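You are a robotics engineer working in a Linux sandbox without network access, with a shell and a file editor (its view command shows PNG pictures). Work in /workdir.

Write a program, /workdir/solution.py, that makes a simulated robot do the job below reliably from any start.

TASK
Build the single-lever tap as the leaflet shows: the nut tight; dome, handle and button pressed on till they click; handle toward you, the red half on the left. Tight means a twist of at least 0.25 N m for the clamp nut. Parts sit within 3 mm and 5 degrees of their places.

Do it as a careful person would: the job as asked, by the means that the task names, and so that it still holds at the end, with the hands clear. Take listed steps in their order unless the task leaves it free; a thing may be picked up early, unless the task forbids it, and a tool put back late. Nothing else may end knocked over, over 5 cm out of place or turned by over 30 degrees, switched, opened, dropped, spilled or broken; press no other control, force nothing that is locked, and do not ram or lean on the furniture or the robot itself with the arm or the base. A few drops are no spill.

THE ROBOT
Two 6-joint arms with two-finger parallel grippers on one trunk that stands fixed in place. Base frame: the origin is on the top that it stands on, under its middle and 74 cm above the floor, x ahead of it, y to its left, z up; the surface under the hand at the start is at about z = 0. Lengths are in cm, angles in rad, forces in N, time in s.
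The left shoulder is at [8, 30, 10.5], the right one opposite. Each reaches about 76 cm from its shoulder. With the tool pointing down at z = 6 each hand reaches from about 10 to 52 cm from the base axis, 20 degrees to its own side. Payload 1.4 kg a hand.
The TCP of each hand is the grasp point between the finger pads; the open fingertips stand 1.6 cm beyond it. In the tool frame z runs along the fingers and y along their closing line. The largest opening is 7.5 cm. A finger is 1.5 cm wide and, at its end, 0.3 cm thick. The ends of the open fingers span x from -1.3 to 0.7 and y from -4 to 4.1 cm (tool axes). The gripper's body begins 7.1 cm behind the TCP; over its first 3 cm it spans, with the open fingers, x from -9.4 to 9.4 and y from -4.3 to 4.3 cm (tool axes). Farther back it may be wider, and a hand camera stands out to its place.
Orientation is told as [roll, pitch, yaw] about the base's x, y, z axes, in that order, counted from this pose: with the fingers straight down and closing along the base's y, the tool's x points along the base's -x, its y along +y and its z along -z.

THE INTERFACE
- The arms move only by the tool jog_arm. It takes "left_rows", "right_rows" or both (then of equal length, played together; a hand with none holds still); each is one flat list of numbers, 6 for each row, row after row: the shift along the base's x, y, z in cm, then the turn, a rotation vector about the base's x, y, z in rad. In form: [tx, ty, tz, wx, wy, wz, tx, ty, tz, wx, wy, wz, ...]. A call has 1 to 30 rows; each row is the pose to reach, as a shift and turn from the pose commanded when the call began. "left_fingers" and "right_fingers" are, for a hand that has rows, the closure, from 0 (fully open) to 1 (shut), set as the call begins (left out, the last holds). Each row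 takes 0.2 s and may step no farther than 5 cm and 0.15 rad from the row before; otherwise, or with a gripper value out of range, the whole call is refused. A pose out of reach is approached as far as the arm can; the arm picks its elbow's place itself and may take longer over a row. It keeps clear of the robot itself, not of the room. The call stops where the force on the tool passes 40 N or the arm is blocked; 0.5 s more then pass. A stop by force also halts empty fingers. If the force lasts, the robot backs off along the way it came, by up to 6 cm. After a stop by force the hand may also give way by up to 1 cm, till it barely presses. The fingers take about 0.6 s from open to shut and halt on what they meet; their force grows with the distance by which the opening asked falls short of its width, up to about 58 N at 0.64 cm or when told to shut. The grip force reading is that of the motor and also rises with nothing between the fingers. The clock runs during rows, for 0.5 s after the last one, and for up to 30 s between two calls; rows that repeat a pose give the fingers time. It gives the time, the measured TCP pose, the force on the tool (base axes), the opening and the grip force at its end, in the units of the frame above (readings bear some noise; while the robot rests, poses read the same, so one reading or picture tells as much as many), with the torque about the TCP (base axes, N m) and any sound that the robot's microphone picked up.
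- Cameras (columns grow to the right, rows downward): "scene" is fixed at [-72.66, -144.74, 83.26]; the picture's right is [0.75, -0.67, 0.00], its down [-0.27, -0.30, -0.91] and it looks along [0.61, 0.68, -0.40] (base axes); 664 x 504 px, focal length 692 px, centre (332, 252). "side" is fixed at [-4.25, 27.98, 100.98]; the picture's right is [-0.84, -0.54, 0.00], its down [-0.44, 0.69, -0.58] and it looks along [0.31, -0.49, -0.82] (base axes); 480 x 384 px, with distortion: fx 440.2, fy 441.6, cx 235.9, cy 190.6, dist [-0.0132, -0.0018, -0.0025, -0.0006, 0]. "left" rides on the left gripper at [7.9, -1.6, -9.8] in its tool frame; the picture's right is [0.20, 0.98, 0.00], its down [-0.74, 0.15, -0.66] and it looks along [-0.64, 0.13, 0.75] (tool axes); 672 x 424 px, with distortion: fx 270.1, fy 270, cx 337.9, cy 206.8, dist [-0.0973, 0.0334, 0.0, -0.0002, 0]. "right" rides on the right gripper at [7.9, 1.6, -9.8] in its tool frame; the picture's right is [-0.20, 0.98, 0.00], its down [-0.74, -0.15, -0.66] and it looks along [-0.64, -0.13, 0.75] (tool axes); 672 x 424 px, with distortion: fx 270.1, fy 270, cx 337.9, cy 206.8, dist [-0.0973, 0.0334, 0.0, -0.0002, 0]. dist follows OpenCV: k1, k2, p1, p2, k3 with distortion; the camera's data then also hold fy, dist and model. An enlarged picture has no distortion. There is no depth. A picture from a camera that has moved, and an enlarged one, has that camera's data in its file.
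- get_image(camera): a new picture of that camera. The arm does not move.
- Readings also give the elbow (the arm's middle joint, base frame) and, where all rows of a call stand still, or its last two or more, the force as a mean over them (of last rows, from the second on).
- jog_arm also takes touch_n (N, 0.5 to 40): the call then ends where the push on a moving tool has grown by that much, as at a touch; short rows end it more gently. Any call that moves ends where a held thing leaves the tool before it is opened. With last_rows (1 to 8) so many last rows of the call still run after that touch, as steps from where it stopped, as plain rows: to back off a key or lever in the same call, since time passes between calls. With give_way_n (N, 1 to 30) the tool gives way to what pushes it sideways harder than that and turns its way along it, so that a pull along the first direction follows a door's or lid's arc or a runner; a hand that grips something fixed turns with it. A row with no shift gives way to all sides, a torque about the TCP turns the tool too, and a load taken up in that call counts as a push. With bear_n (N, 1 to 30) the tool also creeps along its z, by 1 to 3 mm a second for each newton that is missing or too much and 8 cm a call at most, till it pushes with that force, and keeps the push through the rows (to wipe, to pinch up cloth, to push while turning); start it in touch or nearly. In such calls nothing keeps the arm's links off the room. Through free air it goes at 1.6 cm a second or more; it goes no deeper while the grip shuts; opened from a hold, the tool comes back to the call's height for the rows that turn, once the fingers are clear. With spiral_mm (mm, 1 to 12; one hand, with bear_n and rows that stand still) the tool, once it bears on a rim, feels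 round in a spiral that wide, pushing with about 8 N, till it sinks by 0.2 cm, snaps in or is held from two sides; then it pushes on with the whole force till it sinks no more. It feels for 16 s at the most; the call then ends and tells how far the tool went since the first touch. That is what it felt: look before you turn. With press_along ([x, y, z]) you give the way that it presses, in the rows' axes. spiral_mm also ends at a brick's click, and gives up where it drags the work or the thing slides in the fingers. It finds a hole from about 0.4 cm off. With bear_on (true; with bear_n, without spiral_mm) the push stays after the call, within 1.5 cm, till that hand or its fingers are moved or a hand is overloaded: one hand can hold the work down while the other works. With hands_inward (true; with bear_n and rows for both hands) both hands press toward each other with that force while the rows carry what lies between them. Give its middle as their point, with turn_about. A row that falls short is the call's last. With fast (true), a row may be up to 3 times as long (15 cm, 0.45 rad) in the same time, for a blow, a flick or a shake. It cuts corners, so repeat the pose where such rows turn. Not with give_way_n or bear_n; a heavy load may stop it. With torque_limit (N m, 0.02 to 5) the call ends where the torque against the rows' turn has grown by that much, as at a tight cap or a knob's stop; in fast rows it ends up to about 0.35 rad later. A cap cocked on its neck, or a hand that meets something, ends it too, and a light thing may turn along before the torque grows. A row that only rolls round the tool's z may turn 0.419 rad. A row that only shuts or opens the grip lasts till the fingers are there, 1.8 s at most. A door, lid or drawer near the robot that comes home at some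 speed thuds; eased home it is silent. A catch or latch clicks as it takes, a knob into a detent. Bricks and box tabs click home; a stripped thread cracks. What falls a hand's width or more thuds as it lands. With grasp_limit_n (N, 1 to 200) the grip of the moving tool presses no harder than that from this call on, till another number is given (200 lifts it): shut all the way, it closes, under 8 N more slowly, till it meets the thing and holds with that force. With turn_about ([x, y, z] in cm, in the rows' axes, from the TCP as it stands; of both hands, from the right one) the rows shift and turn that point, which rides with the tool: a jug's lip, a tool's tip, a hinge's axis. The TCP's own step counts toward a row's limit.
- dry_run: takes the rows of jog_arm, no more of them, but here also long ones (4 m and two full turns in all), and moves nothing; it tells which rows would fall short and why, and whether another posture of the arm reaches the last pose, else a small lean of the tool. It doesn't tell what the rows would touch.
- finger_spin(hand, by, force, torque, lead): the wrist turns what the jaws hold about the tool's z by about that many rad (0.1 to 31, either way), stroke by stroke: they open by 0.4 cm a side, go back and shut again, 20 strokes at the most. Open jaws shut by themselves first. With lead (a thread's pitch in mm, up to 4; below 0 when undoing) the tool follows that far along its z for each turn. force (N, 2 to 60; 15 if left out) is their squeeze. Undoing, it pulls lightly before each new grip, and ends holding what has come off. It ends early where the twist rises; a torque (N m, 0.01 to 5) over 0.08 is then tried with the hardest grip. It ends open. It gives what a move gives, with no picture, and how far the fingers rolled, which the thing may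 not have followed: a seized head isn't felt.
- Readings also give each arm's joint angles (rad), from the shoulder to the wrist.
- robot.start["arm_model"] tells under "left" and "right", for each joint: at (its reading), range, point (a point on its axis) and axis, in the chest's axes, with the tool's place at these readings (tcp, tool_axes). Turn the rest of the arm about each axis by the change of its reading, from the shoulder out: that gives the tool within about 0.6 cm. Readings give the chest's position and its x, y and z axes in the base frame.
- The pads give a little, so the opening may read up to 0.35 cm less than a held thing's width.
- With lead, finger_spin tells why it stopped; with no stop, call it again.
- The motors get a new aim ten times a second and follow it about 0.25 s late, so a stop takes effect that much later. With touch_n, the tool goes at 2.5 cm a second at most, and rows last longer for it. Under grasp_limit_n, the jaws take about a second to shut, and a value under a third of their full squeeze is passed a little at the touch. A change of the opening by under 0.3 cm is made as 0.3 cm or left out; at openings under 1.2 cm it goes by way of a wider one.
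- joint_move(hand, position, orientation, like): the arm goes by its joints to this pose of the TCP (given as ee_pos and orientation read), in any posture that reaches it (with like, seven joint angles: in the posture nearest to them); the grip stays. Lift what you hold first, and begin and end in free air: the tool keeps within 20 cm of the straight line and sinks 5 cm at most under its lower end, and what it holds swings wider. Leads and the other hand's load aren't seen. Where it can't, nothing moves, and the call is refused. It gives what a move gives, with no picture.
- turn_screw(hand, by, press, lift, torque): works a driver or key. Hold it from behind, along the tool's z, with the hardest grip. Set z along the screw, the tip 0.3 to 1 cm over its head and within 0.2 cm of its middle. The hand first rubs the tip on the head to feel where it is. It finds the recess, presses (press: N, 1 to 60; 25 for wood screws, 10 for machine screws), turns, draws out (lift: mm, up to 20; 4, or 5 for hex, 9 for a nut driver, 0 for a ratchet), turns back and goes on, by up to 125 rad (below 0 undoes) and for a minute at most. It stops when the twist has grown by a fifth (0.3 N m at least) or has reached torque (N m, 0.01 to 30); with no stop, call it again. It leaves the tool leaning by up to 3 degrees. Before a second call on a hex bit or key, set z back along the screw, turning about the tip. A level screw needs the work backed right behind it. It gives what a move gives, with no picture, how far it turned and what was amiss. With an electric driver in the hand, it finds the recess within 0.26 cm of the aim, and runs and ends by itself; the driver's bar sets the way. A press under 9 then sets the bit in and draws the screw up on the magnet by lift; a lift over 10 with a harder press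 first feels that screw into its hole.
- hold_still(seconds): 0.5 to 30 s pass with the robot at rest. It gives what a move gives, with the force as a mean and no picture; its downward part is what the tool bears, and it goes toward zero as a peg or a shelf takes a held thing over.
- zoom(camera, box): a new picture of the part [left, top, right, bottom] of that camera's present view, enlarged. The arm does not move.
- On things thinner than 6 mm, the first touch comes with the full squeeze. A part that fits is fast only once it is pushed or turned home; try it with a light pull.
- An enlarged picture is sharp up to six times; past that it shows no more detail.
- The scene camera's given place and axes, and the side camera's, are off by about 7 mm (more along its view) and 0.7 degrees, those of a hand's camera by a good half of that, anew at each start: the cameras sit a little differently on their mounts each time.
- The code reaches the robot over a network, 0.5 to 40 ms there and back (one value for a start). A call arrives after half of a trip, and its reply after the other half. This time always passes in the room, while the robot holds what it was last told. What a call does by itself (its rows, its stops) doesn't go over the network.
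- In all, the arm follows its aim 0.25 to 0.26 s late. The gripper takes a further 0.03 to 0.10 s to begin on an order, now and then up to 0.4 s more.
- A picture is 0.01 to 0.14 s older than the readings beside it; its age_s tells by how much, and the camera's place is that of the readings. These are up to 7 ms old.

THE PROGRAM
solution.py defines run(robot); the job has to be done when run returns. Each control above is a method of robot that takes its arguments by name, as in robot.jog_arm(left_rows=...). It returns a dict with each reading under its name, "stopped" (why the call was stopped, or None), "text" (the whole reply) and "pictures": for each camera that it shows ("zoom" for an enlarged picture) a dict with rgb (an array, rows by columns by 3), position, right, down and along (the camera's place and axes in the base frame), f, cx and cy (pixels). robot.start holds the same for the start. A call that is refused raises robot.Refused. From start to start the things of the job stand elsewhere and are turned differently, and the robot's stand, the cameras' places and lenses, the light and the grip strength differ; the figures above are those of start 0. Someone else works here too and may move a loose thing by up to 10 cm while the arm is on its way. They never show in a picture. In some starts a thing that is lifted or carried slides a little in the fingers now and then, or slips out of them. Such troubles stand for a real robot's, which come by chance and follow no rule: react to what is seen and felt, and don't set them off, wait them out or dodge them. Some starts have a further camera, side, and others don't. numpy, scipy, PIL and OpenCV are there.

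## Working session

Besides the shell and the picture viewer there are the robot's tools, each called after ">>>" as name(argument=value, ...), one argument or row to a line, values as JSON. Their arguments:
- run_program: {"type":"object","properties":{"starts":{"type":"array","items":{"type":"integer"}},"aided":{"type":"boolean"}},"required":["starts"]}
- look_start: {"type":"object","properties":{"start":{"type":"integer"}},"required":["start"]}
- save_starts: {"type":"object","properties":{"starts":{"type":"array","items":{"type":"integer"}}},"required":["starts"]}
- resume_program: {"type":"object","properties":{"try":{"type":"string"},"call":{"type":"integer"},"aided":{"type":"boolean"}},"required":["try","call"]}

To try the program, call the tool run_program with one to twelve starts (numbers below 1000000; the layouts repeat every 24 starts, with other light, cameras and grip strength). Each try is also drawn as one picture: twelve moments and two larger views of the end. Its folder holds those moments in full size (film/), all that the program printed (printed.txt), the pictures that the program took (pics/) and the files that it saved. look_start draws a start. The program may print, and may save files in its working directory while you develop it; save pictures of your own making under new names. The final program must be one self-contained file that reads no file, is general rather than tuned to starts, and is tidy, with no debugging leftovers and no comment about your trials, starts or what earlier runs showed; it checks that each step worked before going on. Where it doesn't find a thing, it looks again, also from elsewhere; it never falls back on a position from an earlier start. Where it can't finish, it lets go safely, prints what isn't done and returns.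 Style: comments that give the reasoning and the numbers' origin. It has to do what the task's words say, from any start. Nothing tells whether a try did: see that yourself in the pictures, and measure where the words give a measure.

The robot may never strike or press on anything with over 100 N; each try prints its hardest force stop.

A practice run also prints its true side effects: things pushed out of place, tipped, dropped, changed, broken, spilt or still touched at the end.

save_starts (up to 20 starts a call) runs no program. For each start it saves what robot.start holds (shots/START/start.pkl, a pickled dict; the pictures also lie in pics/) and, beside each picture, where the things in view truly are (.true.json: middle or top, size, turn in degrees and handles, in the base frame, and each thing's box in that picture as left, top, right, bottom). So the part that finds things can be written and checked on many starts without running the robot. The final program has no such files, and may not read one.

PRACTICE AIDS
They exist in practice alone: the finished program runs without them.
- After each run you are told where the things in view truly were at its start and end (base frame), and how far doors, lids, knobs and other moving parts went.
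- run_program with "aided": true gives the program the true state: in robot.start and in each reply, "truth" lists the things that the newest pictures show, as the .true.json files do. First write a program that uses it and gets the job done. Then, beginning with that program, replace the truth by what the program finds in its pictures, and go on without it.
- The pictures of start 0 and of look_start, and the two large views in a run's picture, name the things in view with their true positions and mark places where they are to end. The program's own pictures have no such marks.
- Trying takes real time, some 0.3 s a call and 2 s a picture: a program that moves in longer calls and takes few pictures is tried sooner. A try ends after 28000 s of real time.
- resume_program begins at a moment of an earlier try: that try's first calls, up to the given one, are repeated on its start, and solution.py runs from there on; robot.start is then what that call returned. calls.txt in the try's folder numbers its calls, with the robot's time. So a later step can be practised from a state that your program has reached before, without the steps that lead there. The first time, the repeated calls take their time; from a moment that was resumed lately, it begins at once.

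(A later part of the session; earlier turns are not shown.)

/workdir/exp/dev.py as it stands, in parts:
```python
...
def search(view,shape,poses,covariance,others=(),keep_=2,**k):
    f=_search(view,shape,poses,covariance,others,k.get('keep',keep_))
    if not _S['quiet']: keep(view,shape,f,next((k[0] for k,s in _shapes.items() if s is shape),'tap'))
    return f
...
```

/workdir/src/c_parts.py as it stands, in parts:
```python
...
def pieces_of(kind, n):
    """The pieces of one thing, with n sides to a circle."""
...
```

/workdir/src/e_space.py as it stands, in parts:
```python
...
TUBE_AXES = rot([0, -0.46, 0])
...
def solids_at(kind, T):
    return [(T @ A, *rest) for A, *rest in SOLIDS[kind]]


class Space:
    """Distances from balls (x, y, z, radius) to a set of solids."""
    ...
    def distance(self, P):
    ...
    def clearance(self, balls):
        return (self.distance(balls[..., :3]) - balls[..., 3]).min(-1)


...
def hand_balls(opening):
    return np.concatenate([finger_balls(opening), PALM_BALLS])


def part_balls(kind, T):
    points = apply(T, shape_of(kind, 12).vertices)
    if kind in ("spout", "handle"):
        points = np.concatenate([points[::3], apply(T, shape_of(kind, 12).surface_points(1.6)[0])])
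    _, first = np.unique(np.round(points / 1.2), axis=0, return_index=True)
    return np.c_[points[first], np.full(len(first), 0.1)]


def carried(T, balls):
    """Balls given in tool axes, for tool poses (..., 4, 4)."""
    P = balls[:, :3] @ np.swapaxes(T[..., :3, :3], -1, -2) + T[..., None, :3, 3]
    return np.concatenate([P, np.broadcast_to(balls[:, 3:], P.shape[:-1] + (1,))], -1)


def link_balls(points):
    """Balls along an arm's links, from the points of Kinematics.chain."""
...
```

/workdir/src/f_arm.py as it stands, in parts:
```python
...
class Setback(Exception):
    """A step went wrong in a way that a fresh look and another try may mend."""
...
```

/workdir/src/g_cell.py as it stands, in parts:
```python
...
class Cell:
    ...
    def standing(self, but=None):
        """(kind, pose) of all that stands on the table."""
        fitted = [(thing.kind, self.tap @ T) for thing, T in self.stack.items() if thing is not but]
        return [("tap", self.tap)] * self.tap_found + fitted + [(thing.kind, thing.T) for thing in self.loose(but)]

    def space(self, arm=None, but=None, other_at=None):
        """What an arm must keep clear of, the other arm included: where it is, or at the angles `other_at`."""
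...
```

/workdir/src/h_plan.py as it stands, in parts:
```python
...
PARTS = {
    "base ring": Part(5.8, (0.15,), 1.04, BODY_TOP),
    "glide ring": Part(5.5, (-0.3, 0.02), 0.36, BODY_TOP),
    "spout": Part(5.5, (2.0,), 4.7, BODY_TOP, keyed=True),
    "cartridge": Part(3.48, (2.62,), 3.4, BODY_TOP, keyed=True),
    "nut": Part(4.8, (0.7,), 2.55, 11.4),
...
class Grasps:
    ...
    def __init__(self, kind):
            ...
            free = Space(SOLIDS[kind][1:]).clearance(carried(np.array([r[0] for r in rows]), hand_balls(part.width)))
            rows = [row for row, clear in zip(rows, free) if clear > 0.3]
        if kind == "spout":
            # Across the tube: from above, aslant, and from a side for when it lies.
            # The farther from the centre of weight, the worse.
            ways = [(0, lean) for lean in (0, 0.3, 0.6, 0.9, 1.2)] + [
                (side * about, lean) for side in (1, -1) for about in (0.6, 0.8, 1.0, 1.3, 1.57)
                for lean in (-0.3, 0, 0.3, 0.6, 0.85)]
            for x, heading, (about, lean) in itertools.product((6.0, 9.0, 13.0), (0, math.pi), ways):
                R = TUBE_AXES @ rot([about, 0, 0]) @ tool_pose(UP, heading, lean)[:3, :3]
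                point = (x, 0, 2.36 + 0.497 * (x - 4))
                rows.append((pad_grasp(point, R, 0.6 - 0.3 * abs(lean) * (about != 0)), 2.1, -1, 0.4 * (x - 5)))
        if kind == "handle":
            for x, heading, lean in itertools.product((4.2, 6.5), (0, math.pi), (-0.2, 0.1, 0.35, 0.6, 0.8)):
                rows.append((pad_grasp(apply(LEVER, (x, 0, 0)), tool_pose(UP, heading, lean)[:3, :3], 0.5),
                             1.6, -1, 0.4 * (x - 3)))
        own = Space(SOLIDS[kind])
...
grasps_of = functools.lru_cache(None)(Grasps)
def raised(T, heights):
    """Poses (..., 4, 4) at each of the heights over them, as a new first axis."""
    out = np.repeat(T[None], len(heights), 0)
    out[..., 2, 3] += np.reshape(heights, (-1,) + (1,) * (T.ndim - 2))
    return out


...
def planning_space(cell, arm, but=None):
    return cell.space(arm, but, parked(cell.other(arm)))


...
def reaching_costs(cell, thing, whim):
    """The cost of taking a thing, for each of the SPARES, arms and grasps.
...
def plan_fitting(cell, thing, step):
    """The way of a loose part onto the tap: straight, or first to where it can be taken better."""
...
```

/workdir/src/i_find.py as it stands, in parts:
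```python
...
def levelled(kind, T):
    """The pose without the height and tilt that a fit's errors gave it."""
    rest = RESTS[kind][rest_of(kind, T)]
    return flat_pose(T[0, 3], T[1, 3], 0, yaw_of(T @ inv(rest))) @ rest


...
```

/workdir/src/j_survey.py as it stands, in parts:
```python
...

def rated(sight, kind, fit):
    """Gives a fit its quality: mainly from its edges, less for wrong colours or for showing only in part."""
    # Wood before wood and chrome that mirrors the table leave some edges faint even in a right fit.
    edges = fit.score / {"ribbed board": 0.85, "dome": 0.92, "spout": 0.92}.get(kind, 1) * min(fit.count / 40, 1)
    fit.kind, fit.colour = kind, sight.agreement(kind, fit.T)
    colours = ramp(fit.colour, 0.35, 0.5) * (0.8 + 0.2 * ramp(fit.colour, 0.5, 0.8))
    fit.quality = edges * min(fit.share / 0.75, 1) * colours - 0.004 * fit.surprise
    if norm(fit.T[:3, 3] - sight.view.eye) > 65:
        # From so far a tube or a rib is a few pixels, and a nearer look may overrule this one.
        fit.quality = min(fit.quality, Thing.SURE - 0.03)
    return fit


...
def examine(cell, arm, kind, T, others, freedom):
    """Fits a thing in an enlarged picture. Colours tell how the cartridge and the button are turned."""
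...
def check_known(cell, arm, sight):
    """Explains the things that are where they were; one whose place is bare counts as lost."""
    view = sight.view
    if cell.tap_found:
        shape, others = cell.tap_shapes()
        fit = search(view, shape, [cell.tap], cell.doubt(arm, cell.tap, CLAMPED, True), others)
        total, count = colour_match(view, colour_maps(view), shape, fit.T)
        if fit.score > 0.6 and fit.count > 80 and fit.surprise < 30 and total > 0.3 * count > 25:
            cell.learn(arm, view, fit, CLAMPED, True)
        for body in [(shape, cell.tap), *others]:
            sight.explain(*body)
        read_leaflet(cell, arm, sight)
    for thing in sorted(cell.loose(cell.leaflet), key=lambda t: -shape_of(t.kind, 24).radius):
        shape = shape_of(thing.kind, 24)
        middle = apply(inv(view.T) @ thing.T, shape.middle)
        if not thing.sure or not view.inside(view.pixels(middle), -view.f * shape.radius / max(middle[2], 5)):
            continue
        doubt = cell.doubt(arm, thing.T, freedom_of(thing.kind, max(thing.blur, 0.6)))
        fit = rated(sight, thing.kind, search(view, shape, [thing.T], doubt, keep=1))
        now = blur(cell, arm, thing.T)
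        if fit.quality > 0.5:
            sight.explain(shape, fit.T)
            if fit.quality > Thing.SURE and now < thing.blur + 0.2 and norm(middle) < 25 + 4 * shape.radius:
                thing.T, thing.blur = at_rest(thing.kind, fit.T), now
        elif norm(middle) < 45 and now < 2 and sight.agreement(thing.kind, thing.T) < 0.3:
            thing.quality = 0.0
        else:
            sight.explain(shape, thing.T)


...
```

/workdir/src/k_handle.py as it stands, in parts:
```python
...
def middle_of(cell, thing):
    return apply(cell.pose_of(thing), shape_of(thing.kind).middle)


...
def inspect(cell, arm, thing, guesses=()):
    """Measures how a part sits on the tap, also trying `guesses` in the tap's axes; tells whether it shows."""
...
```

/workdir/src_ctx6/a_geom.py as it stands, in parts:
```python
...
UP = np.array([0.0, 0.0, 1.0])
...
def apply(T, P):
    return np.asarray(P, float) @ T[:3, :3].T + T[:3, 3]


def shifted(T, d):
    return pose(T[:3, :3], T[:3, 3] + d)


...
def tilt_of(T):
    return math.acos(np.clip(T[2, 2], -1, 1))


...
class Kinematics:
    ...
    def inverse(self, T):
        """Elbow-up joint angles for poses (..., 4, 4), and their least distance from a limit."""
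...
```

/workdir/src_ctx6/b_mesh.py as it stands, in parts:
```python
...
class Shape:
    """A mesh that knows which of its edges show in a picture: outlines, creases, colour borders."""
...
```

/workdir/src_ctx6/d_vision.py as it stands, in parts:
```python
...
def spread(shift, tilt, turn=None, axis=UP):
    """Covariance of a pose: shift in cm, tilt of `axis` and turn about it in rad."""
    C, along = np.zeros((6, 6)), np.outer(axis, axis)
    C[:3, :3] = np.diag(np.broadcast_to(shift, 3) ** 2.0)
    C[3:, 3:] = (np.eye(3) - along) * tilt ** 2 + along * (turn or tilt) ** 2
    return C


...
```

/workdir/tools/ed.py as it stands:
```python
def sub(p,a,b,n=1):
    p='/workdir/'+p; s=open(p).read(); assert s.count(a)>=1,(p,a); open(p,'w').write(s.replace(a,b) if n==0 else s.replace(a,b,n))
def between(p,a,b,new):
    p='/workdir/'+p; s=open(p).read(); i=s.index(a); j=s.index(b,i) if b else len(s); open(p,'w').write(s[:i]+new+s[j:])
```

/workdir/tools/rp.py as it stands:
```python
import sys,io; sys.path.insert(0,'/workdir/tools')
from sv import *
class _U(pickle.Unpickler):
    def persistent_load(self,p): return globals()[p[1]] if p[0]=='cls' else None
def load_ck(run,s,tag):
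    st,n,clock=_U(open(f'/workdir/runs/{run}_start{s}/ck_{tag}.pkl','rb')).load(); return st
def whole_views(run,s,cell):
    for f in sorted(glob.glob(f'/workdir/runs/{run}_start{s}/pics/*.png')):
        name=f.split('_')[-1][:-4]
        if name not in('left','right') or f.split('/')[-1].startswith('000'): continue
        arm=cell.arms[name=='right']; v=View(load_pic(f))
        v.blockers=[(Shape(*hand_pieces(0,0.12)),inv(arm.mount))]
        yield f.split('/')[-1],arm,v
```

View /tmp/m.png

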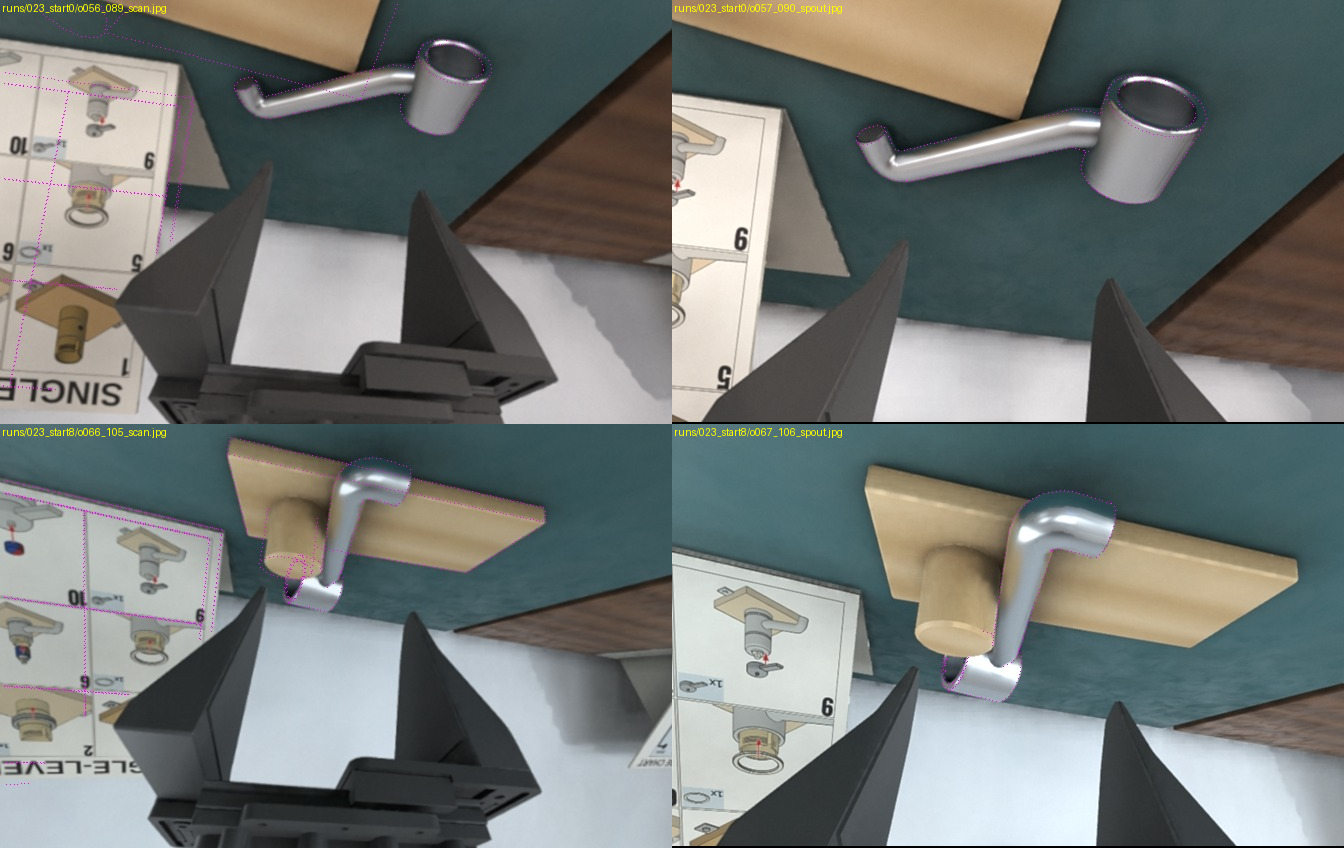

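```bash
cd /workdir; cat > /tmp/e3.py <<'EOF'
import sys; sys.path.insert(0,'/workdir/tools')
from ed import *
between('src/k_handle.py','def locate(','        fit = examine(','''def grounded(cell, spout):
    """The spout's pose with its hub on what lies under it: the peg's board or the table."""
    under = apply(spout.T, (0, 0, 2.4)) * (1, 1, 0) + 0.6 * UP
    ground = 1.2 * (cell.space(but=spout).distance(under) < 0)
    lowest = apply(spout.T, Shape(pieces_of("spout", 24)[0]).vertices)[:, 2].min()
    return shifted(spout.T, (ground - lowest) * UP)


def locate(cell, arm, thing, whole):
    """Finds a part's exact pose from where the hand is; gives by how many cm it was off.

    Only a picture that holds the `whole` spout tells its tilt where it lies on something.
    """
    before, kind = middle_of(cell, thing), thing.kind
    if thing in cell.stack:
        if not inspect(cell, arm, thing):
            raise Setback(f"the {kind} doesn't show on the tap")
    else:
        T, shift = levelled(kind, thing.T), max(thing.blur / 2, 0.8)
        freedom = spread((shift, shift, 0.03), 0.004, 0.15)
        if kind == "spout" and cell.space(but=thing).clearance(part_balls(kind, T)) < 0.5:
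            T, freedom = grounded(cell, thing), spread((shift, shift, 0.15), 0.08 if whole else 0.02, 0.1)
''')
EOF
python /tmp/e3.py; cat > /tmp/t.py <<'EOF'
import sys; sys.path.insert(0,'/workdir/tools')
from rp import *
def chain(cell,th,step):
    txt=''
    for k in range(4):
        p=plan_fitting(cell,th,step)
        if p.cost==math.inf: txt+='NONE'; break
        txt+='%s%.1f(%.2f%s at %.0f)'%(p.arm.name[0],p.cost,tilt_of(-p.grasp) if p.final else tilt_of(-th.T@p.grasp),'n' if p.opening-p.width<1 else '',p.grasp[0,3])
        if p.final: break
        th.T=p.target; txt+='>[%d,%d,%.1f]'%tuple(p.target[:3,3])
    return txt
if __name__=='__main__':
  for s,xy in ((0,(43.3,22.12)),(8,(74.5,25.3))):
    cell=load_ck('023',s,'p3')['cell']; sp=cell.things[2]; sp.T=grounded(cell,sp); print(sp.T[:3,3])
    for d in ((0,0),np.array(xy)-sp.T[:2,3]):
        T0=sp.T=shifted(sp.T,(*d,0))
        r=reaching_costs(cell,sp,0); print(s,np.isfinite(r).sum(2).tolist(),r.min())
        print(chain(cell,sp,cell.steps[2])); sp.T=T0
EOF
python /tmp/t.py
```

```text
[44.29  20.863  2.768]
0 [[1, 0], [3, 0]] 1.0038889304689902
l9.1(0.53 at 8)>[21,25,2.8]l4.6(0.56 at 6)>[28,-1,0.9]r1.0(0.36 at 0)
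0 [[2, 0], [4, 0]] 0.9897203957631187
l9.0(0.53 at 8)>[21,25,2.8]l4.6(0.56 at 6)>[28,-1,0.9]r1.0(0.36 at 0)
[75.376 25.596  2.758]
8 [[0, 0], [1, 0]] 2.2428143146788075
NONE
8 [[1, 0], [1, 0]] 1.5934594111591158
l5.3(0.80 at 6)>[11,-12,0.9]l1.0(0.24 at 0)
```

```bash
cd /workdir; cat > /tmp/e4.py <<'EOF'
import sys; sys.path.insert(0,'/workdir/tools')
from ed import *
sub('src/j_survey.py','''def rated(sight, kind, fit):
    """Gives a fit its quality: mainly from its edges, less for wrong colours or for showing only in part."""''','''def rated(sight, kind, fit, share=0.75):
    """Gives a fit its quality: mainly from its edges, less for wrong colours or if less than `share` of it shows."""''')
sub('src/j_survey.py','min(fit.share / 0.75, 1)','min(fit.share / share, 1)')
sub('src/j_survey.py','''        fit = rated(sight, thing.kind, search(view, shape, [thing.T], doubt, keep=1))
''','''        # A corner is enough to tell how near a known board is to its neighbours.
        fit = rated(sight, thing.kind, search(view, shape, [thing.T], doubt, keep=1), 0.75 if thing.kind in PARTS else 0.15)
''')
sub('src/h_plan.py','itertools.product((6.0, 9.0, 13.0), (0, math.pi), ways)','itertools.product((6.0, 7.5, 9.0, 11.0, 13.0), (0, math.pi), ways)')
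EOF
python /tmp/e4.py; cat > /tmp/t2.py <<'EOF'
import sys; sys.path.insert(0,'/workdir/tools'); sys.path.insert(0,'/tmp')
from rp import *
from t import chain
g=grasps_of('spout'); print(len(g.G),(g.style<0).sum())
for s,xy in ((0,(43.3,22.12)),(8,(74.5,25.3))):
    cell=load_ck('023',s,'p3')['cell']; sp=cell.things[2]; sp.T=grounded(cell,sp); arm=cell.arms[0]
    T=sp.T@g.G; q,m=arm.kin.inverse(raised(T,(0,1.5,5))); ok=(m>0.06).all(0)&(g.style<0)
    print(s,'reachable',ok.sum())
    space=planning_space(cell,arm); b=hand_balls(3.0)
    for i in np.flatnonzero(ok):
        h=carried(T[i],b); Tq,pts=arm.kin.chain(q[0,i]); 
        tab=(h[:,2]-h[:,3]).min()+.25
        if tab<-.1: continue
        per={k:Space(solids_at(k,A)).clearance(np.r_[h,link_balls(pts)]) for k,A in cell.standing()}; per['wall']=Space(cell.walls).clearance(np.r_[h,link_balls(pts)])
        k=min(per,key=per.get); L=TUBE_AXES.T@g.G[i][:3,:3]
        print('  x %.1f tilt %.2f closing %.2f table %.2f'%(apply(g.G[i],(0,0,1))[0],tilt_of(-T[i]),T[i][2,1],tab),k,'%.2f'%per[k])
    t0=time.time(); print(chain(cell,sp,cell.steps[2]),time.time()-t0)
EOF
python /tmp/t2.py
```

```text
525 409
0 reachable 11
  x 6.0 tilt 0.20 closing 0.04 table 1.64 peg board 0.19
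  x 5.9 tilt 0.49 closing 0.04 table 1.63 peg board 0.18
  x 7.3 tilt 0.86 closing -0.50 table 0.77 spout 0.33
  x 7.4 tilt 0.53 closing -0.22 table 1.17 peg board 0.45
  x 7.5 tilt 0.20 closing 0.04 table 1.45 peg board 0.00
  x 7.4 tilt 0.49 closing 0.04 table 1.45 peg board -0.00
  x 7.4 tilt 0.74 closing 0.04 table 1.45 peg board 0.00
  x 8.9 tilt 0.53 closing -0.22 table 0.98 peg board 0.30
  x 9.0 tilt 0.20 closing 0.04 table 1.27 peg board 0.01
  x 8.9 tilt 0.49 closing 0.04 table 1.27 peg board 0.07
  x 11.0 tilt 0.20 closing 0.04 table 1.03 spout 0.45
l5.8(0.86 at 6)>[32,-2,0.9]r0.9(0.24 at 0) 2.1256916522979736
8 reachable 81
  x 5.9 tilt 1.00 closing 0.83 table 1.27 leaflet -2.42
  x 6.0 tilt 1.09 closing 0.83 table 1.27 leaflet -1.48
  x 6.1 tilt 1.19 closing 0.83 table 0.51 peg board -1.09
  x 6.0 tilt 0.94 closing 0.70 table 1.41 leaflet -0.62
  x 6.1 tilt 1.08 closing 0.70 table 0.90 peg board -1.12
  x 6.0 tilt 0.80 closing 0.54 table 1.61 peg board -0.07
  x 6.1 tilt 0.98 closing 0.54 table 1.27 peg board -1.42
  x 6.1 tilt 0.88 closing 0.27 table 1.80 peg board -1.29
  x 7.4 tilt 1.00 closing 0.83 table 1.28 leaflet -2.77
  x 7.5 tilt 1.09 closing 0.83 table 1.28 peg board -0.99
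  x 7.6 tilt 1.19 closing 0.83 table 0.52 peg board -2.00
  x 7.5 tilt 0.94 closing 0.70 table 1.42 peg board -1.00
  x 7.6 tilt 1.08 closing 0.70 table 0.90 peg board -1.99
  x 7.5 tilt 0.80 closing 0.54 table 1.62 peg board -1.27
  x 7.6 tilt 0.98 closing 0.54 table 1.28 peg board -2.16
  x 7.6 tilt 0.88 closing 0.27 table 1.81 peg board -1.94
  x 7.6 tilt 0.85 closing 0.00 table 2.21 peg board -1.09
  x 8.9 tilt 1.00 closing 0.83 table 1.29 leaflet -1.83
  x 9.0 tilt 1.09 closing 0.83 table 1.29 peg board -2.19
  x 9.1 tilt 1.19 closing 0.83 table 0.53 peg board -2.18
  x 8.9 tilt 0.82 closing 0.70 table 1.42 peg board -1.25
  x 9.0 tilt 0.94 closing 0.70 table 1.43 peg board -2.23
  x 9.1 tilt 1.08 closing 0.70 table 0.91 peg board -2.18
  x 9.0 tilt 0.80 closing 0.54 table 1.63 peg board -2.45
  x 9.1 tilt 0.98 closing 0.54 table 1.29 peg board -2.41
  x 9.0 tilt 0.65 closing 0.27 table 2.02 peg board -1.39
  x 9.1 tilt 0.88 closing 0.27 table 1.82 peg board -1.93
  x 9.1 tilt 0.85 closing 0.00 table 2.21 peg board -1.10
  x 10.9 tilt 1.00 closing 0.83 table 1.30 peg board -2.48
  x 11.0 tilt 1.09 closing 0.83 table 1.30 peg board -2.35
  x 11.1 tilt 1.19 closing 0.83 table 0.54 peg board -1.97
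  x 10.9 tilt 0.82 closing 0.70 table 1.43 peg board -2.47
  x 11.0 tilt 0.94 closing 0.70 table 1.44 peg board -2.40
  x 11.1 tilt 1.08 closing 0.70 table 0.92 peg board -1.96
  x 11.0 tilt 0.64 closing 0.54 table 1.63 peg board -2.32
  x 11.0 tilt 0.80 closing 0.54 table 1.64 peg board -2.20
  x 11.1 tilt 0.98 closing 0.54 table 1.30 peg board -1.83
  x 11.0 tilt 0.65 closing 0.27 table 2.03 peg board -1.45
  x 11.1 tilt 0.88 closing 0.27 table 1.83 peg board -1.33
  x 11.1 tilt 0.85 closing 0.00 table 2.22 peg board -0.62
  x 13.0 tilt 0.97 closing 0.83 table 1.32 peg board -2.19
  x 12.9 tilt 1.00 closing 0.83 table 1.31 peg board -2.03
  x 13.0 tilt 1.09 closing 0.83 table 1.31 peg board -1.19
  x 13.1 tilt 1.19 closing 0.83 table 0.55 peg board -0.46
  x 12.9 tilt 0.82 closing 0.70 table 1.45 peg board -2.14
  x 13.0 tilt 0.94 closing 0.70 table 1.45 peg board -1.30
  x 13.1 tilt 1.08 closing 0.70 table 0.93 peg board -0.46
  x 13.0 tilt 0.64 closing 0.54 table 1.64 peg board -2.01
  x 13.0 tilt 0.80 closing 0.54 table 1.65 peg board -1.43
  x 13.1 tilt 0.98 closing 0.54 table 1.31 peg board -0.42
  x 13.0 tilt 0.65 closing 0.27 table 2.04 peg board -0.81
  x 13.1 tilt 0.88 closing 0.27 table 1.84 peg board -0.22
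  x 13.1 tilt 0.85 closing 0.00 table 2.23 peg board 0.20
NONE 1.1095373630523682
```

```bash
cd /workdir; cat > /tmp/t3.py <<'EOF'
import sys; sys.path.insert(0,'/workdir/tools'); sys.path.insert(0,'/tmp')
from rp import *
g=grasps_of('spout')
cell=load_ck('023',0,'p3')['cell']; sp=cell.things[2]; sp.T=grounded(cell,sp); arm=cell.arms[0]
print(arm.kin.limits.T)
T=sp.T@g.G; q,m=arm.kin.inverse(T)
for i in np.flatnonzero((g.style<0)&(np.abs(np.array([apply(G,(0,0,1))[0] for G in g.G])-9)<.4)&(T[:,2,2]<-.5)):
    print('tilt %.2f closing %.2f'%(tilt_of(-T[i]),T[i][2,1]),T[i][:3,2],q[i],'%.2f'%m[i])
EOF
python /tmp/t3.py
```

```text
[[-2.583 -1.536  0.035 -1.536  0.035 -2.059]
 [ 3.019  2.059  3.054  1.536  3.107  2.059]]
tilt 1.00 closing -0.79 [-0.841 -0.037 -0.539] [ 0.348  1.516  0.24   2.35   1.243 -1.011] -1.68
tilt 0.93 closing -0.79 [-0.739 -0.311 -0.598] [ 0.274  1.472  0.24   2.238  1.048 -0.989] -1.40
tilt 0.92 closing -0.79 [-0.57  -0.558 -0.604] [ 0.2    1.436  0.24   2.103  0.85  -0.934] -1.04
tilt 0.98 closing -0.79 [-0.35  -0.755 -0.555] [ 0.131  1.409  0.24   1.913  0.654 -0.816] -0.59
tilt 0.83 closing -0.66 [-0.734  0.037 -0.678] [ 0.376  1.465  0.24   2.234  1.333 -0.888] -1.51
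tilt 0.73 closing -0.66 [-0.626 -0.234 -0.744] [ 0.305  1.412  0.24   2.105  1.146 -0.88 ] -1.20
tilt 0.73 closing -0.66 [-0.462 -0.484 -0.743] [ 0.232  1.37   0.24   1.959  0.955 -0.841] -0.82
tilt 0.83 closing -0.66 [-0.257 -0.691 -0.676] [ 0.161  1.343  0.24   1.767  0.762 -0.748] -0.38
tilt 0.66 closing -0.50 [-0.602  0.119 -0.789] [ 0.41   1.422  0.24   2.13   1.439 -0.777] -1.32
tilt 0.54 closing -0.50 [-0.488 -0.148 -0.86 ] [ 0.343  1.36   0.24   1.986  1.262 -0.788] -0.98
tilt 0.55 closing -0.50 [-0.331 -0.402 -0.854] [ 0.272  1.312  0.24   1.831  1.075 -0.77 ] -0.60
tilt 0.69 closing -0.50 [-0.143 -0.62  -0.771] [ 0.198  1.034  0.755  1.376  0.881 -0.708] 0.16
tilt 0.47 closing -0.22 [-0.372  0.252 -0.893] [ 0.471  1.373  0.24   1.992  1.627 -0.628] -1.03
tilt 0.25 closing -0.22 [-0.247 -0.009 -0.969] [ 0.412  1.3    0.24   1.827  1.463 -0.677] -0.65
tilt 0.29 closing -0.22 [-0.1   -0.269 -0.958] [ 0.344  1.092  0.552  1.501  1.28  -0.701] 0.01
tilt 0.53 closing -0.22 [ 0.056 -0.505 -0.861] [ 0.267  0.737  1.225  0.966  1.079 -0.688] 0.57
tilt 0.41 closing 0.04 [-0.146  0.372 -0.916] [ 0.532  1.349  0.24   1.884  1.82  -0.511] -0.76
tilt 0.12 closing 0.04 [-0.011  0.117 -0.993] [ 0.485  1.269  0.24   1.697  1.67  -0.605] -0.35
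tilt 0.20 closing 0.04 [ 0.126 -0.148 -0.981] [ 0.421  0.787  1.103  1.075  1.486 -0.671] 0.46
tilt 0.49 closing 0.04 [ 0.251 -0.401 -0.881] [ 0.341  0.551  1.529  0.663  1.272 -0.705] 0.87
tilt 0.93 closing 0.79 [-0.739 -0.311 -0.598] [0.156 1.45  0.24  2.301 1.135 2.062] -0.90
tilt 1.00 closing 0.79 [-0.841 -0.037 -0.539] [0.226 1.475 0.24  2.411 1.344 2.059] -1.29
tilt 0.73 closing 0.66 [-0.626 -0.234 -0.744] [0.187 1.382 0.24  2.174 1.217 2.159] -0.71
tilt 0.83 closing 0.66 [-0.734  0.037 -0.678] [0.258 1.412 0.24  2.304 1.418 2.17 ] -1.11
tilt 0.99 closing 0.66 [-0.776  0.304 -0.552] [0.331 1.457 0.24  2.43  1.607 2.205] -1.45
tilt 0.54 closing 0.50 [-0.488 -0.148 -0.86 ] [0.225 1.321 0.24  2.056 1.314 2.244] -0.52
tilt 0.66 closing 0.50 [-0.602  0.119 -0.789] [0.297 1.355 0.24  2.204 1.508 2.275] -0.91
tilt 0.87 closing 0.50 [-0.662  0.375 -0.648] [0.368 1.41  0.24  2.352 1.683 2.332] -1.27
tilt 0.25 closing 0.22 [-0.247 -0.009 -0.969] [0.296 1.    0.745 1.633 1.49  2.35 ] -0.29
tilt 0.47 closing 0.22 [-0.372  0.252 -0.893] [0.369 1.288 0.24  2.069 1.672 2.422] -0.58
tilt 0.74 closing 0.22 [-0.464  0.49  -0.738] [0.435 1.355 0.24  2.25  1.823 2.521] -0.98
tilt 0.98 closing 0.22 [-0.508  0.656 -0.558] [0.481 1.426 0.24  2.41  1.924 2.62 ] -1.29
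tilt 0.12 closing -0.04 [-0.011  0.117 -0.993] [0.371 0.739 1.19  1.265 1.676 2.423] -0.36
tilt 0.41 closing -0.04 [-0.146  0.372 -0.916] [0.445 1.193 0.358 1.899 1.848 2.545] -0.49
tilt 0.71 closing -0.04 [-0.268  0.594 -0.758] [0.504 1.328 0.24  2.176 1.972 2.694] -0.73
tilt 0.96 closing -0.04 [-0.352  0.74  -0.573] [0.541 1.409 0.24  2.365 2.04  2.833] -1.07
```

```bash
cd /workdir; sed -n '/===== advance base/,$p' runs/023_start7/out.txt | grep -v "offers\|SCAN\|TRUE\|  fit" | cut -c1-230 | head -42
```

```text
[35 24s] ===== advance base ring
[35 24s] plan base ring left cost 4.3 VIA lean 0.60 open 7.5 at [  2.95 -15.86] target [30.   -8.    0.    1.57]
[35 24s] plan base ring left cost 4.3 VIA lean 0.60 open 7.5 at [  2.95 -15.86] target [30.   -8.    0.    1.57]
[37 31s] view base ring left [  7.59 -10.11  14.03] lean 0.61
[41 31s] located base ring off 0.66 [  2.51 -15.63  -0.  ]
[41 31s] plan base ring right cost 1.4 final lean 0.36 open 7.5 at [  2.51 -15.63] target [-0.    0.    1.8   1.57]
[43 42s] view base ring right [ -3.36 -14.91  12.86] lean 0.13
[45 42s] located base ring off 1.31 [  3.75 -15.96   0.01]
[45 42s] plan base ring right cost 3.4 final lean 0.15 open 6.7 at [  3.75 -15.96] target [ 0.   0.   1.8 -0. ]
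[45 42s] GRIP base ring right cost 3.4 final lean 0.15 open 6.7 at [  3.75 -15.96] target [ 0.   0.   1.8 -0. ]
[46 47s]   TEXT jog_arm right hand out of reach, approached as far as the arm can: row 18 (row 18: the arm would meet the robot's body; short by 0.5 cm and 0.017 rad)
[47 49s]   steady [ 0.09  0.27  0.48  0.94 -0.45 -0.09]
[48 49s] located base ring off 0.18 [  3.57 -15.97   0.01]
[49 50s]   TEXT jog_arm right hand out of reach, approached as far as the arm can: row 1 (row 1: the arm would meet the robot's body; short by 0.3 cm and 0.035 rad)
[49 50s]   steady [ 0.28  0.3   2.33  0.95 -0.53 -0.14]
[50 51s]   TEXT jog_arm right hand out of reach, approached as far as the arm can: row 2 (row 2: the arm would meet the robot's body; short by 1.4 cm and 0.017 rad)
[50 51s]   steady [ 0.28  0.3   2.34  0.95 -0.53 -0.14]
[50 51s] SETBACK the hand doesn't get to its place
[50 51s] plan base ring right cost 3.9 final lean 0.15 open 6.7 at [  3.57 -15.97] target [ 0.   0.   1.8 -0. ]
[50 51s] plan base ring right cost 3.6 final lean 0.15 open 6.7 at [  3.57 -15.97] target [ 0.   0.   1.8 -0. ]
[51 55s] view base ring right [ -1.94 -14.48  15.04] lean 0.16
[53 55s] located base ring off 0.01 [  3.79 -15.89   0.  ]
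[53 55s] plan base ring right cost 3.8 final lean 0.30 open 7.5 at [  3.79 -15.89] target [ 0.    0.    1.8  -2.62]
[53 55s] GRIP base ring right cost 3.8 final lean 0.30 open 7.5 at [  3.79 -15.89] target [ 0.    0.    1.8  -2.62]
[54 57s]   TEXT jog_arm right hand out of reach, approached as far as the arm can: row 2 (row 2: joint 4 at its end (1 is at the shoulder); short by 1.8 cm and 0.07 rad)
[55 59s]   steady [ -5.94   1.17   9.05  18.09 -18.91 -31.22]
[56 59s] located base ring off 0.04 [  3.8  -15.93   0.  ]
[57 63s]   TEXT jog_arm right hand out of reach, approached as far as the arm can: row 14 (row 14: the arm would meet the robot's body; short by 0.7 cm and 0.07 rad)
[57 63s]   steady [-1.2   0.37  2.53  4.88 -3.83 -6.59]
[58 64s]   TEXT jog_arm right hand out of reach, approached as far as the arm can: row 1 (row 1: the arm would meet the robot's body; short by 0.5 cm and 0.035 rad)
[58 64s]   steady [-1.22  0.38  2.52  4.88 -3.82 -6.47]
[58 64s] SETBACK the hand doesn't get to its place
[58 64s] plan base ring right cost 3.6 final lean 0.15 open 6.7 at [  3.8  -15.93] target [ 0.   0.   1.8 -0. ]
[58 64s] plan base ring right cost 4.3 final lean 0.30 open 7.5 at [  3.8  -15.93] target [ 0.    0.    1.8  -2.62]
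[59 66s] view base ring right [  2.22 -14.72  17.69] lean 0.29
[61 66s] located base ring off 0.01 [  3.72 -15.94  -0.  ]
[61 66s] plan base ring right cost 4.1 final lean 0.30 open 6.7 at [  3.72 -15.94] target [ 0.    0.    1.8  -2.62]
[61 66s] GRIP base ring right cost 4.1 final lean 0.30 open 6.7 at [  3.72 -15.94] target [ 0.    0.    1.8  -2.62]
[63 73s]   steady [-1.33  0.39  2.4   5.06 -3.37 -6.56]
[64 73s] located base ring off 0.23 [  3.52 -15.84   0.01]
[65 75s]   TEXT jog_arm right hand out of reach, approached as far as the arm can: row 5 (row 5: the arm would meet the robot's body; short by 1.3 cm and 0.052 rad)
[65 75s]   steady [-0.58  0.18  2.24  2.17 -1.91 -3.49]
```

```bash
cd /workdir; grep -h "TEXT" runs/02[0-3]_*/out.txt | sed 's/^\[[0-9]* [0-9]*s\] *//' | sed 's/[0-9.-]\+/#/g' | cut -c1-170 | sort | uniq -c | sort -rn | head -20; grep -c "out of reach" runs/02[0-3]_*/out.txt | grep -v ":0"; grep -B3 -A3 "out of reach" runs/023_start{0,1,3,4,5,8,10,11,12}/out.txt | cut -c1-220 | head -50
```

```text
     34 TEXT jog_arm right hand out of reach, approached as far as the arm can: row # (row #: joint # at its end (# is at the shoulder); short by # cm and # rad)
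     18 TEXT jog_arm right hand out of reach, approached as far as the arm can: row # (row #: the arm would meet the robot's body; short by # cm and # rad)
     13 TEXT jog_arm right hand out of reach, approached as far as the arm can: row # (row #: the arm can't take that pose from this posture; short by # cm and # rad)
     10 TEXT jog_arm left hand out of reach, approached as far as the arm can: row # (row #: joint # at its end (# is at the shoulder); short by # cm and # rad)
      9 TEXT jog_arm heard: snap
      3 TEXT jog_arm right hand out of reach, approached as far as the arm can: row # (row #: the arm is stretched; short by # cm and # rad)
      1 TEXT jog_arm stopped in row # (right hand): the held thing left the tool; the commanded pose is now the measured one
      1 TEXT jog_arm stopped in row # (left hand): the held thing left the tool; the commanded pose is now the measured one
runs/023_start10/out.txt:55
runs/023_start7/out.txt:23
runs/023_start10/out.txt-[356 590s] SCAN right [ 1.2  -0.25  1.87  1.53  1.56  0.02] missing ['nut'] o138
runs/023_start10/out.txt-[358 593s] SCAN left [ 1.18 -0.41  1.77  1.49  1.56 -0.02] missing ['nut'] o139
runs/023_start10/out.txt-[360 595s] SCAN left [ 0.89 -0.25  1.83  1.53  1.57 -0.  ] missing ['nut'] o140
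runs/023_start10/out.txt:[361 596s]   TEXT jog_arm right hand out of reach, approached as far as the arm can: row 1 (row 1: joint 4 at its end (1 is at the shoulder); short by 0.8 cm and 0.052 rad)
runs/023_start10/out.txt-[362 596s] SCAN right [ 1.2  -0.25  1.87  1.53  1.56  0.02] missing ['nut'] o141
runs/023_start10/out.txt:[363 600s]   TEXT jog_arm right hand out of reach, approached as far as the arm can: row 11 (row 11: joint 4 at its end (1 is at the shoulder); short by 1.0 cm and 0.052 rad)
runs/023_start10/out.txt-[364 600s] SCAN right [ 1.6   0.29  1.33  1.53  1.58 -0.64] missing ['nut'] o142
runs/023_start10/out.txt-[366 604s] SCAN left [-0.6  -0.24  1.82  1.53  1.57  0.  ] missing ['nut'] o143
runs/023_start10/out.txt:[367 611s]   TEXT jog_arm right hand out of reach, approached as far as the arm can: row 13 (row 13: the arm would meet the robot's body; short by 1.0 cm and 0.017 rad)
runs/023_start10/out.txt-[368 611s] SCAN right [ 1.77  0.16  1.16  1.45  1.59 -1.26] missing ['nut'] o144
runs/023_start10/out.txt-[368 611s] SETBACK the nut isn't to be found
runs/023_start10/out.txt-[368 611s] SURVEY ['nut']
runs/023_start10/out.txt-[370 615s] SCAN left [ 0.3  -0.24  1.83  1.53  1.57 -0.  ] missing ['nut'] o145
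runs/023_start10/out.txt-[372 618s] SCAN left [ 0.59 -0.41  1.77  1.49  1.56 -0.01] missing ['nut'] o146
runs/023_start10/out.txt:[373 620s]   TEXT jog_arm right hand out of reach, approached as far as the arm can: row 6 (row 6: joint 4 at its end (1 is at the shoulder); short by 0.9 cm and 0.052 rad)
runs/023_start10/out.txt-[374 620s] SCAN right [ 1.62  0.41  0.84  1.52  1.7  -0.95] missing ['nut'] o147
runs/023_start10/out.txt-[376 624s] SCAN left [ 0.3  -0.41  1.76  1.49  1.57 -0.  ] missing ['nut'] o148
runs/023_start10/out.txt:[377 626s]   TEXT jog_arm right hand out of reach, approached as far as the arm can: row 6 (row 6: joint 4 at its end (1 is at the shoulder); short by 0.4 cm and 0.035 rad)
runs/023_start10/out.txt-[378 626s] SCAN right [ 1.53  0.39  0.89  1.53  1.76 -0.77] missing ['nut'] o149
runs/023_start10/out.txt:[379 628s]   TEXT jog_arm right hand out of reach, approached as far as the arm can: row 4 (row 4: joint 4 at its end (1 is at the shoulder); short by 0.7 cm and 0.052 rad)
runs/023_start10/out.txt-[380 628s] SCAN right [ 1.46  0.34  0.96  1.53  1.82 -0.6 ] missing ['nut'] o150
runs/023_start10/out.txt-[382 631s] SCAN right [ 1.68  0.33  0.96  1.2   1.71 -1.29] missing ['nut'] o151
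runs/023_start10/out.txt:[383 634s]   TEXT jog_arm right hand out of reach, approached as far as the arm can: row 6 (row 6: the arm can't take that pose from this posture; short by 0.7 cm and 0.035 rad)
runs/023_start10/out.txt-[385 637s] SCAN right [ 1.68  0.5   0.68  1.53  1.69 -1.27] missing ['nut'] o152
runs/023_start10/out.txt-[387 641s] SCAN left [-0.3  -0.24  1.82  1.53  1.58  0.  ] missing ['nut'] o153
runs/023_start10/out.txt:[388 642s]   TEXT jog_arm right hand out of reach, approached as far as the arm can: row 2 (row 2: joint 4 at its end (1 is at the shoulder); short by 1.4 cm and 0.087 rad)
runs/023_start10/out.txt-[389 642s] SCAN right [ 1.68  0.51  0.69  1.53  1.7  -1.24] missing ['nut'] o154
runs/023_start10/out.txt:[390 646s]   TEXT jog_arm right hand out of reach, approached as far as the arm can: row 3 (row 3: joint 4 at its end (1 is at the shoulder); short by 1.0 cm and 0.07 rad)
runs/023_start10/out.txt:[391 647s]   TEXT jog_arm right hand out of reach, approached as far as the arm can: row 2 (row 2: joint 4 at its end (1 is at the shoulder); short by 1.7 cm and 0.087 rad)
runs/023_start10/out.txt-[392 647s] SCAN right [ 1.64  0.53  0.62  1.54  1.63 -1.5 ] missing ['nut'] o155
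runs/023_start10/out.txt:[393 650s]   TEXT jog_arm right hand out of reach, approached as far as the arm can: row 2 (row 2: joint 4 at its end (1 is at the shoulder); short by 1.6 cm and 0.087 rad)
runs/023_start10/out.txt:[394 651s]   TEXT jog_arm right hand out of reach, approached as far as the arm can: row 2 (row 2: joint 4 at its end (1 is at the shoulder); short by 0.7 cm and 0.035 rad)
runs/023_start10/out.txt-[395 651s] SCAN right [ 1.69  0.55  0.62  1.53  1.71 -1.33] missing ['nut'] o156
runs/023_start10/out.txt-[395 651s] SETBACK the nut isn't to be found
runs/023_start10/out.txt-[395 651s] SURVEY ['nut']
runs/023_start10/out.txt-[397 655s] SCAN left [ 0.29 -0.24  1.83  1.53  1.57 -0.01] missing ['nut'] o157
runs/023_start10/out.txt:[398 657s]   TEXT jog_arm right hand out of reach, approached as far as the arm can: row 3 (row 3: joint 4 at its end (1 is at the shoulder); short by 1.8 cm and 0.105 rad)
runs/023_start10/out.txt-[399 657s] SCAN right [ 1.61  0.56  0.58  1.55  1.62 -1.54] missing ['nut'] o158
runs/023_start10/out.txt:[400 661s]   TEXT jog_arm right hand out of reach, approached as far as the arm can: row 10 (row 10: joint 4 at its end (1 is at the shoulder); short by 0.6 cm and 0.035 rad)
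runs/023_start10/out.txt-[401 661s] SCAN right [ 1.45  0.37  0.9   1.53  1.88 -0.93] missing ['nut'] o159
runs/023_start10/out.txt-[403 664s] SCAN left [ 0.29 -0.4   1.76  1.49  1.57 -0.01] missing ['nut'] o160
runs/023_start10/out.txt:[404 666s]   TEXT jog_arm right hand out of reach, approached as far as the arm can: row 4 (row 4: joint 4 at its end (1 is at the shoulder); short by 1.7 cm and 0.105 rad)
runs/023_start10/out.txt-[405 666s] SCAN right [ 1.45  0.43  0.84  1.53  1.73 -1.09] missing ['nut'] o161
runs/023_start10/out.txt-[407 668s] SCAN left [ 0.   -0.41  1.76  1.49  1.58  0.  ] missing ['nut'] o162
runs/023_start10/out.txt-[409 670s] SCAN right [ 1.53  0.44  0.84  1.51  1.66 -1.3 ] missing ['nut'] o163
runs/023_start10/out.txt:[410 674s]   TEXT jog_arm right hand out of reach, approached as far as the arm can: row 8 (row 8: joint 4 at its end (1 is at the shoulder); short by 1.8 cm and 0.122 rad)
runs/023_start10/out.txt-[411 674s] SCAN right [ 1.34  0.37  0.95  1.53  1.81 -0.83] missing ['nut'] o164
runs/023_start10/out.txt:[412 676s]   TEXT jog_arm right hand out of reach, approached as far as the arm can: row 5 (row 5: joint 4 at its end (1 is at the shoulder); short by 1.0 cm and 0.052 rad)
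runs/023_start10/out.txt-[413 676s] SCAN right [ 1.33  0.53  0.71  1.52  1.69 -1.22] missing ['nut'] o165
runs/023_start10/out.txt-[415 678s] SCAN left [-0.29 -0.24  1.82  1.53  1.57  0.  ] missing ['nut'] o166
```

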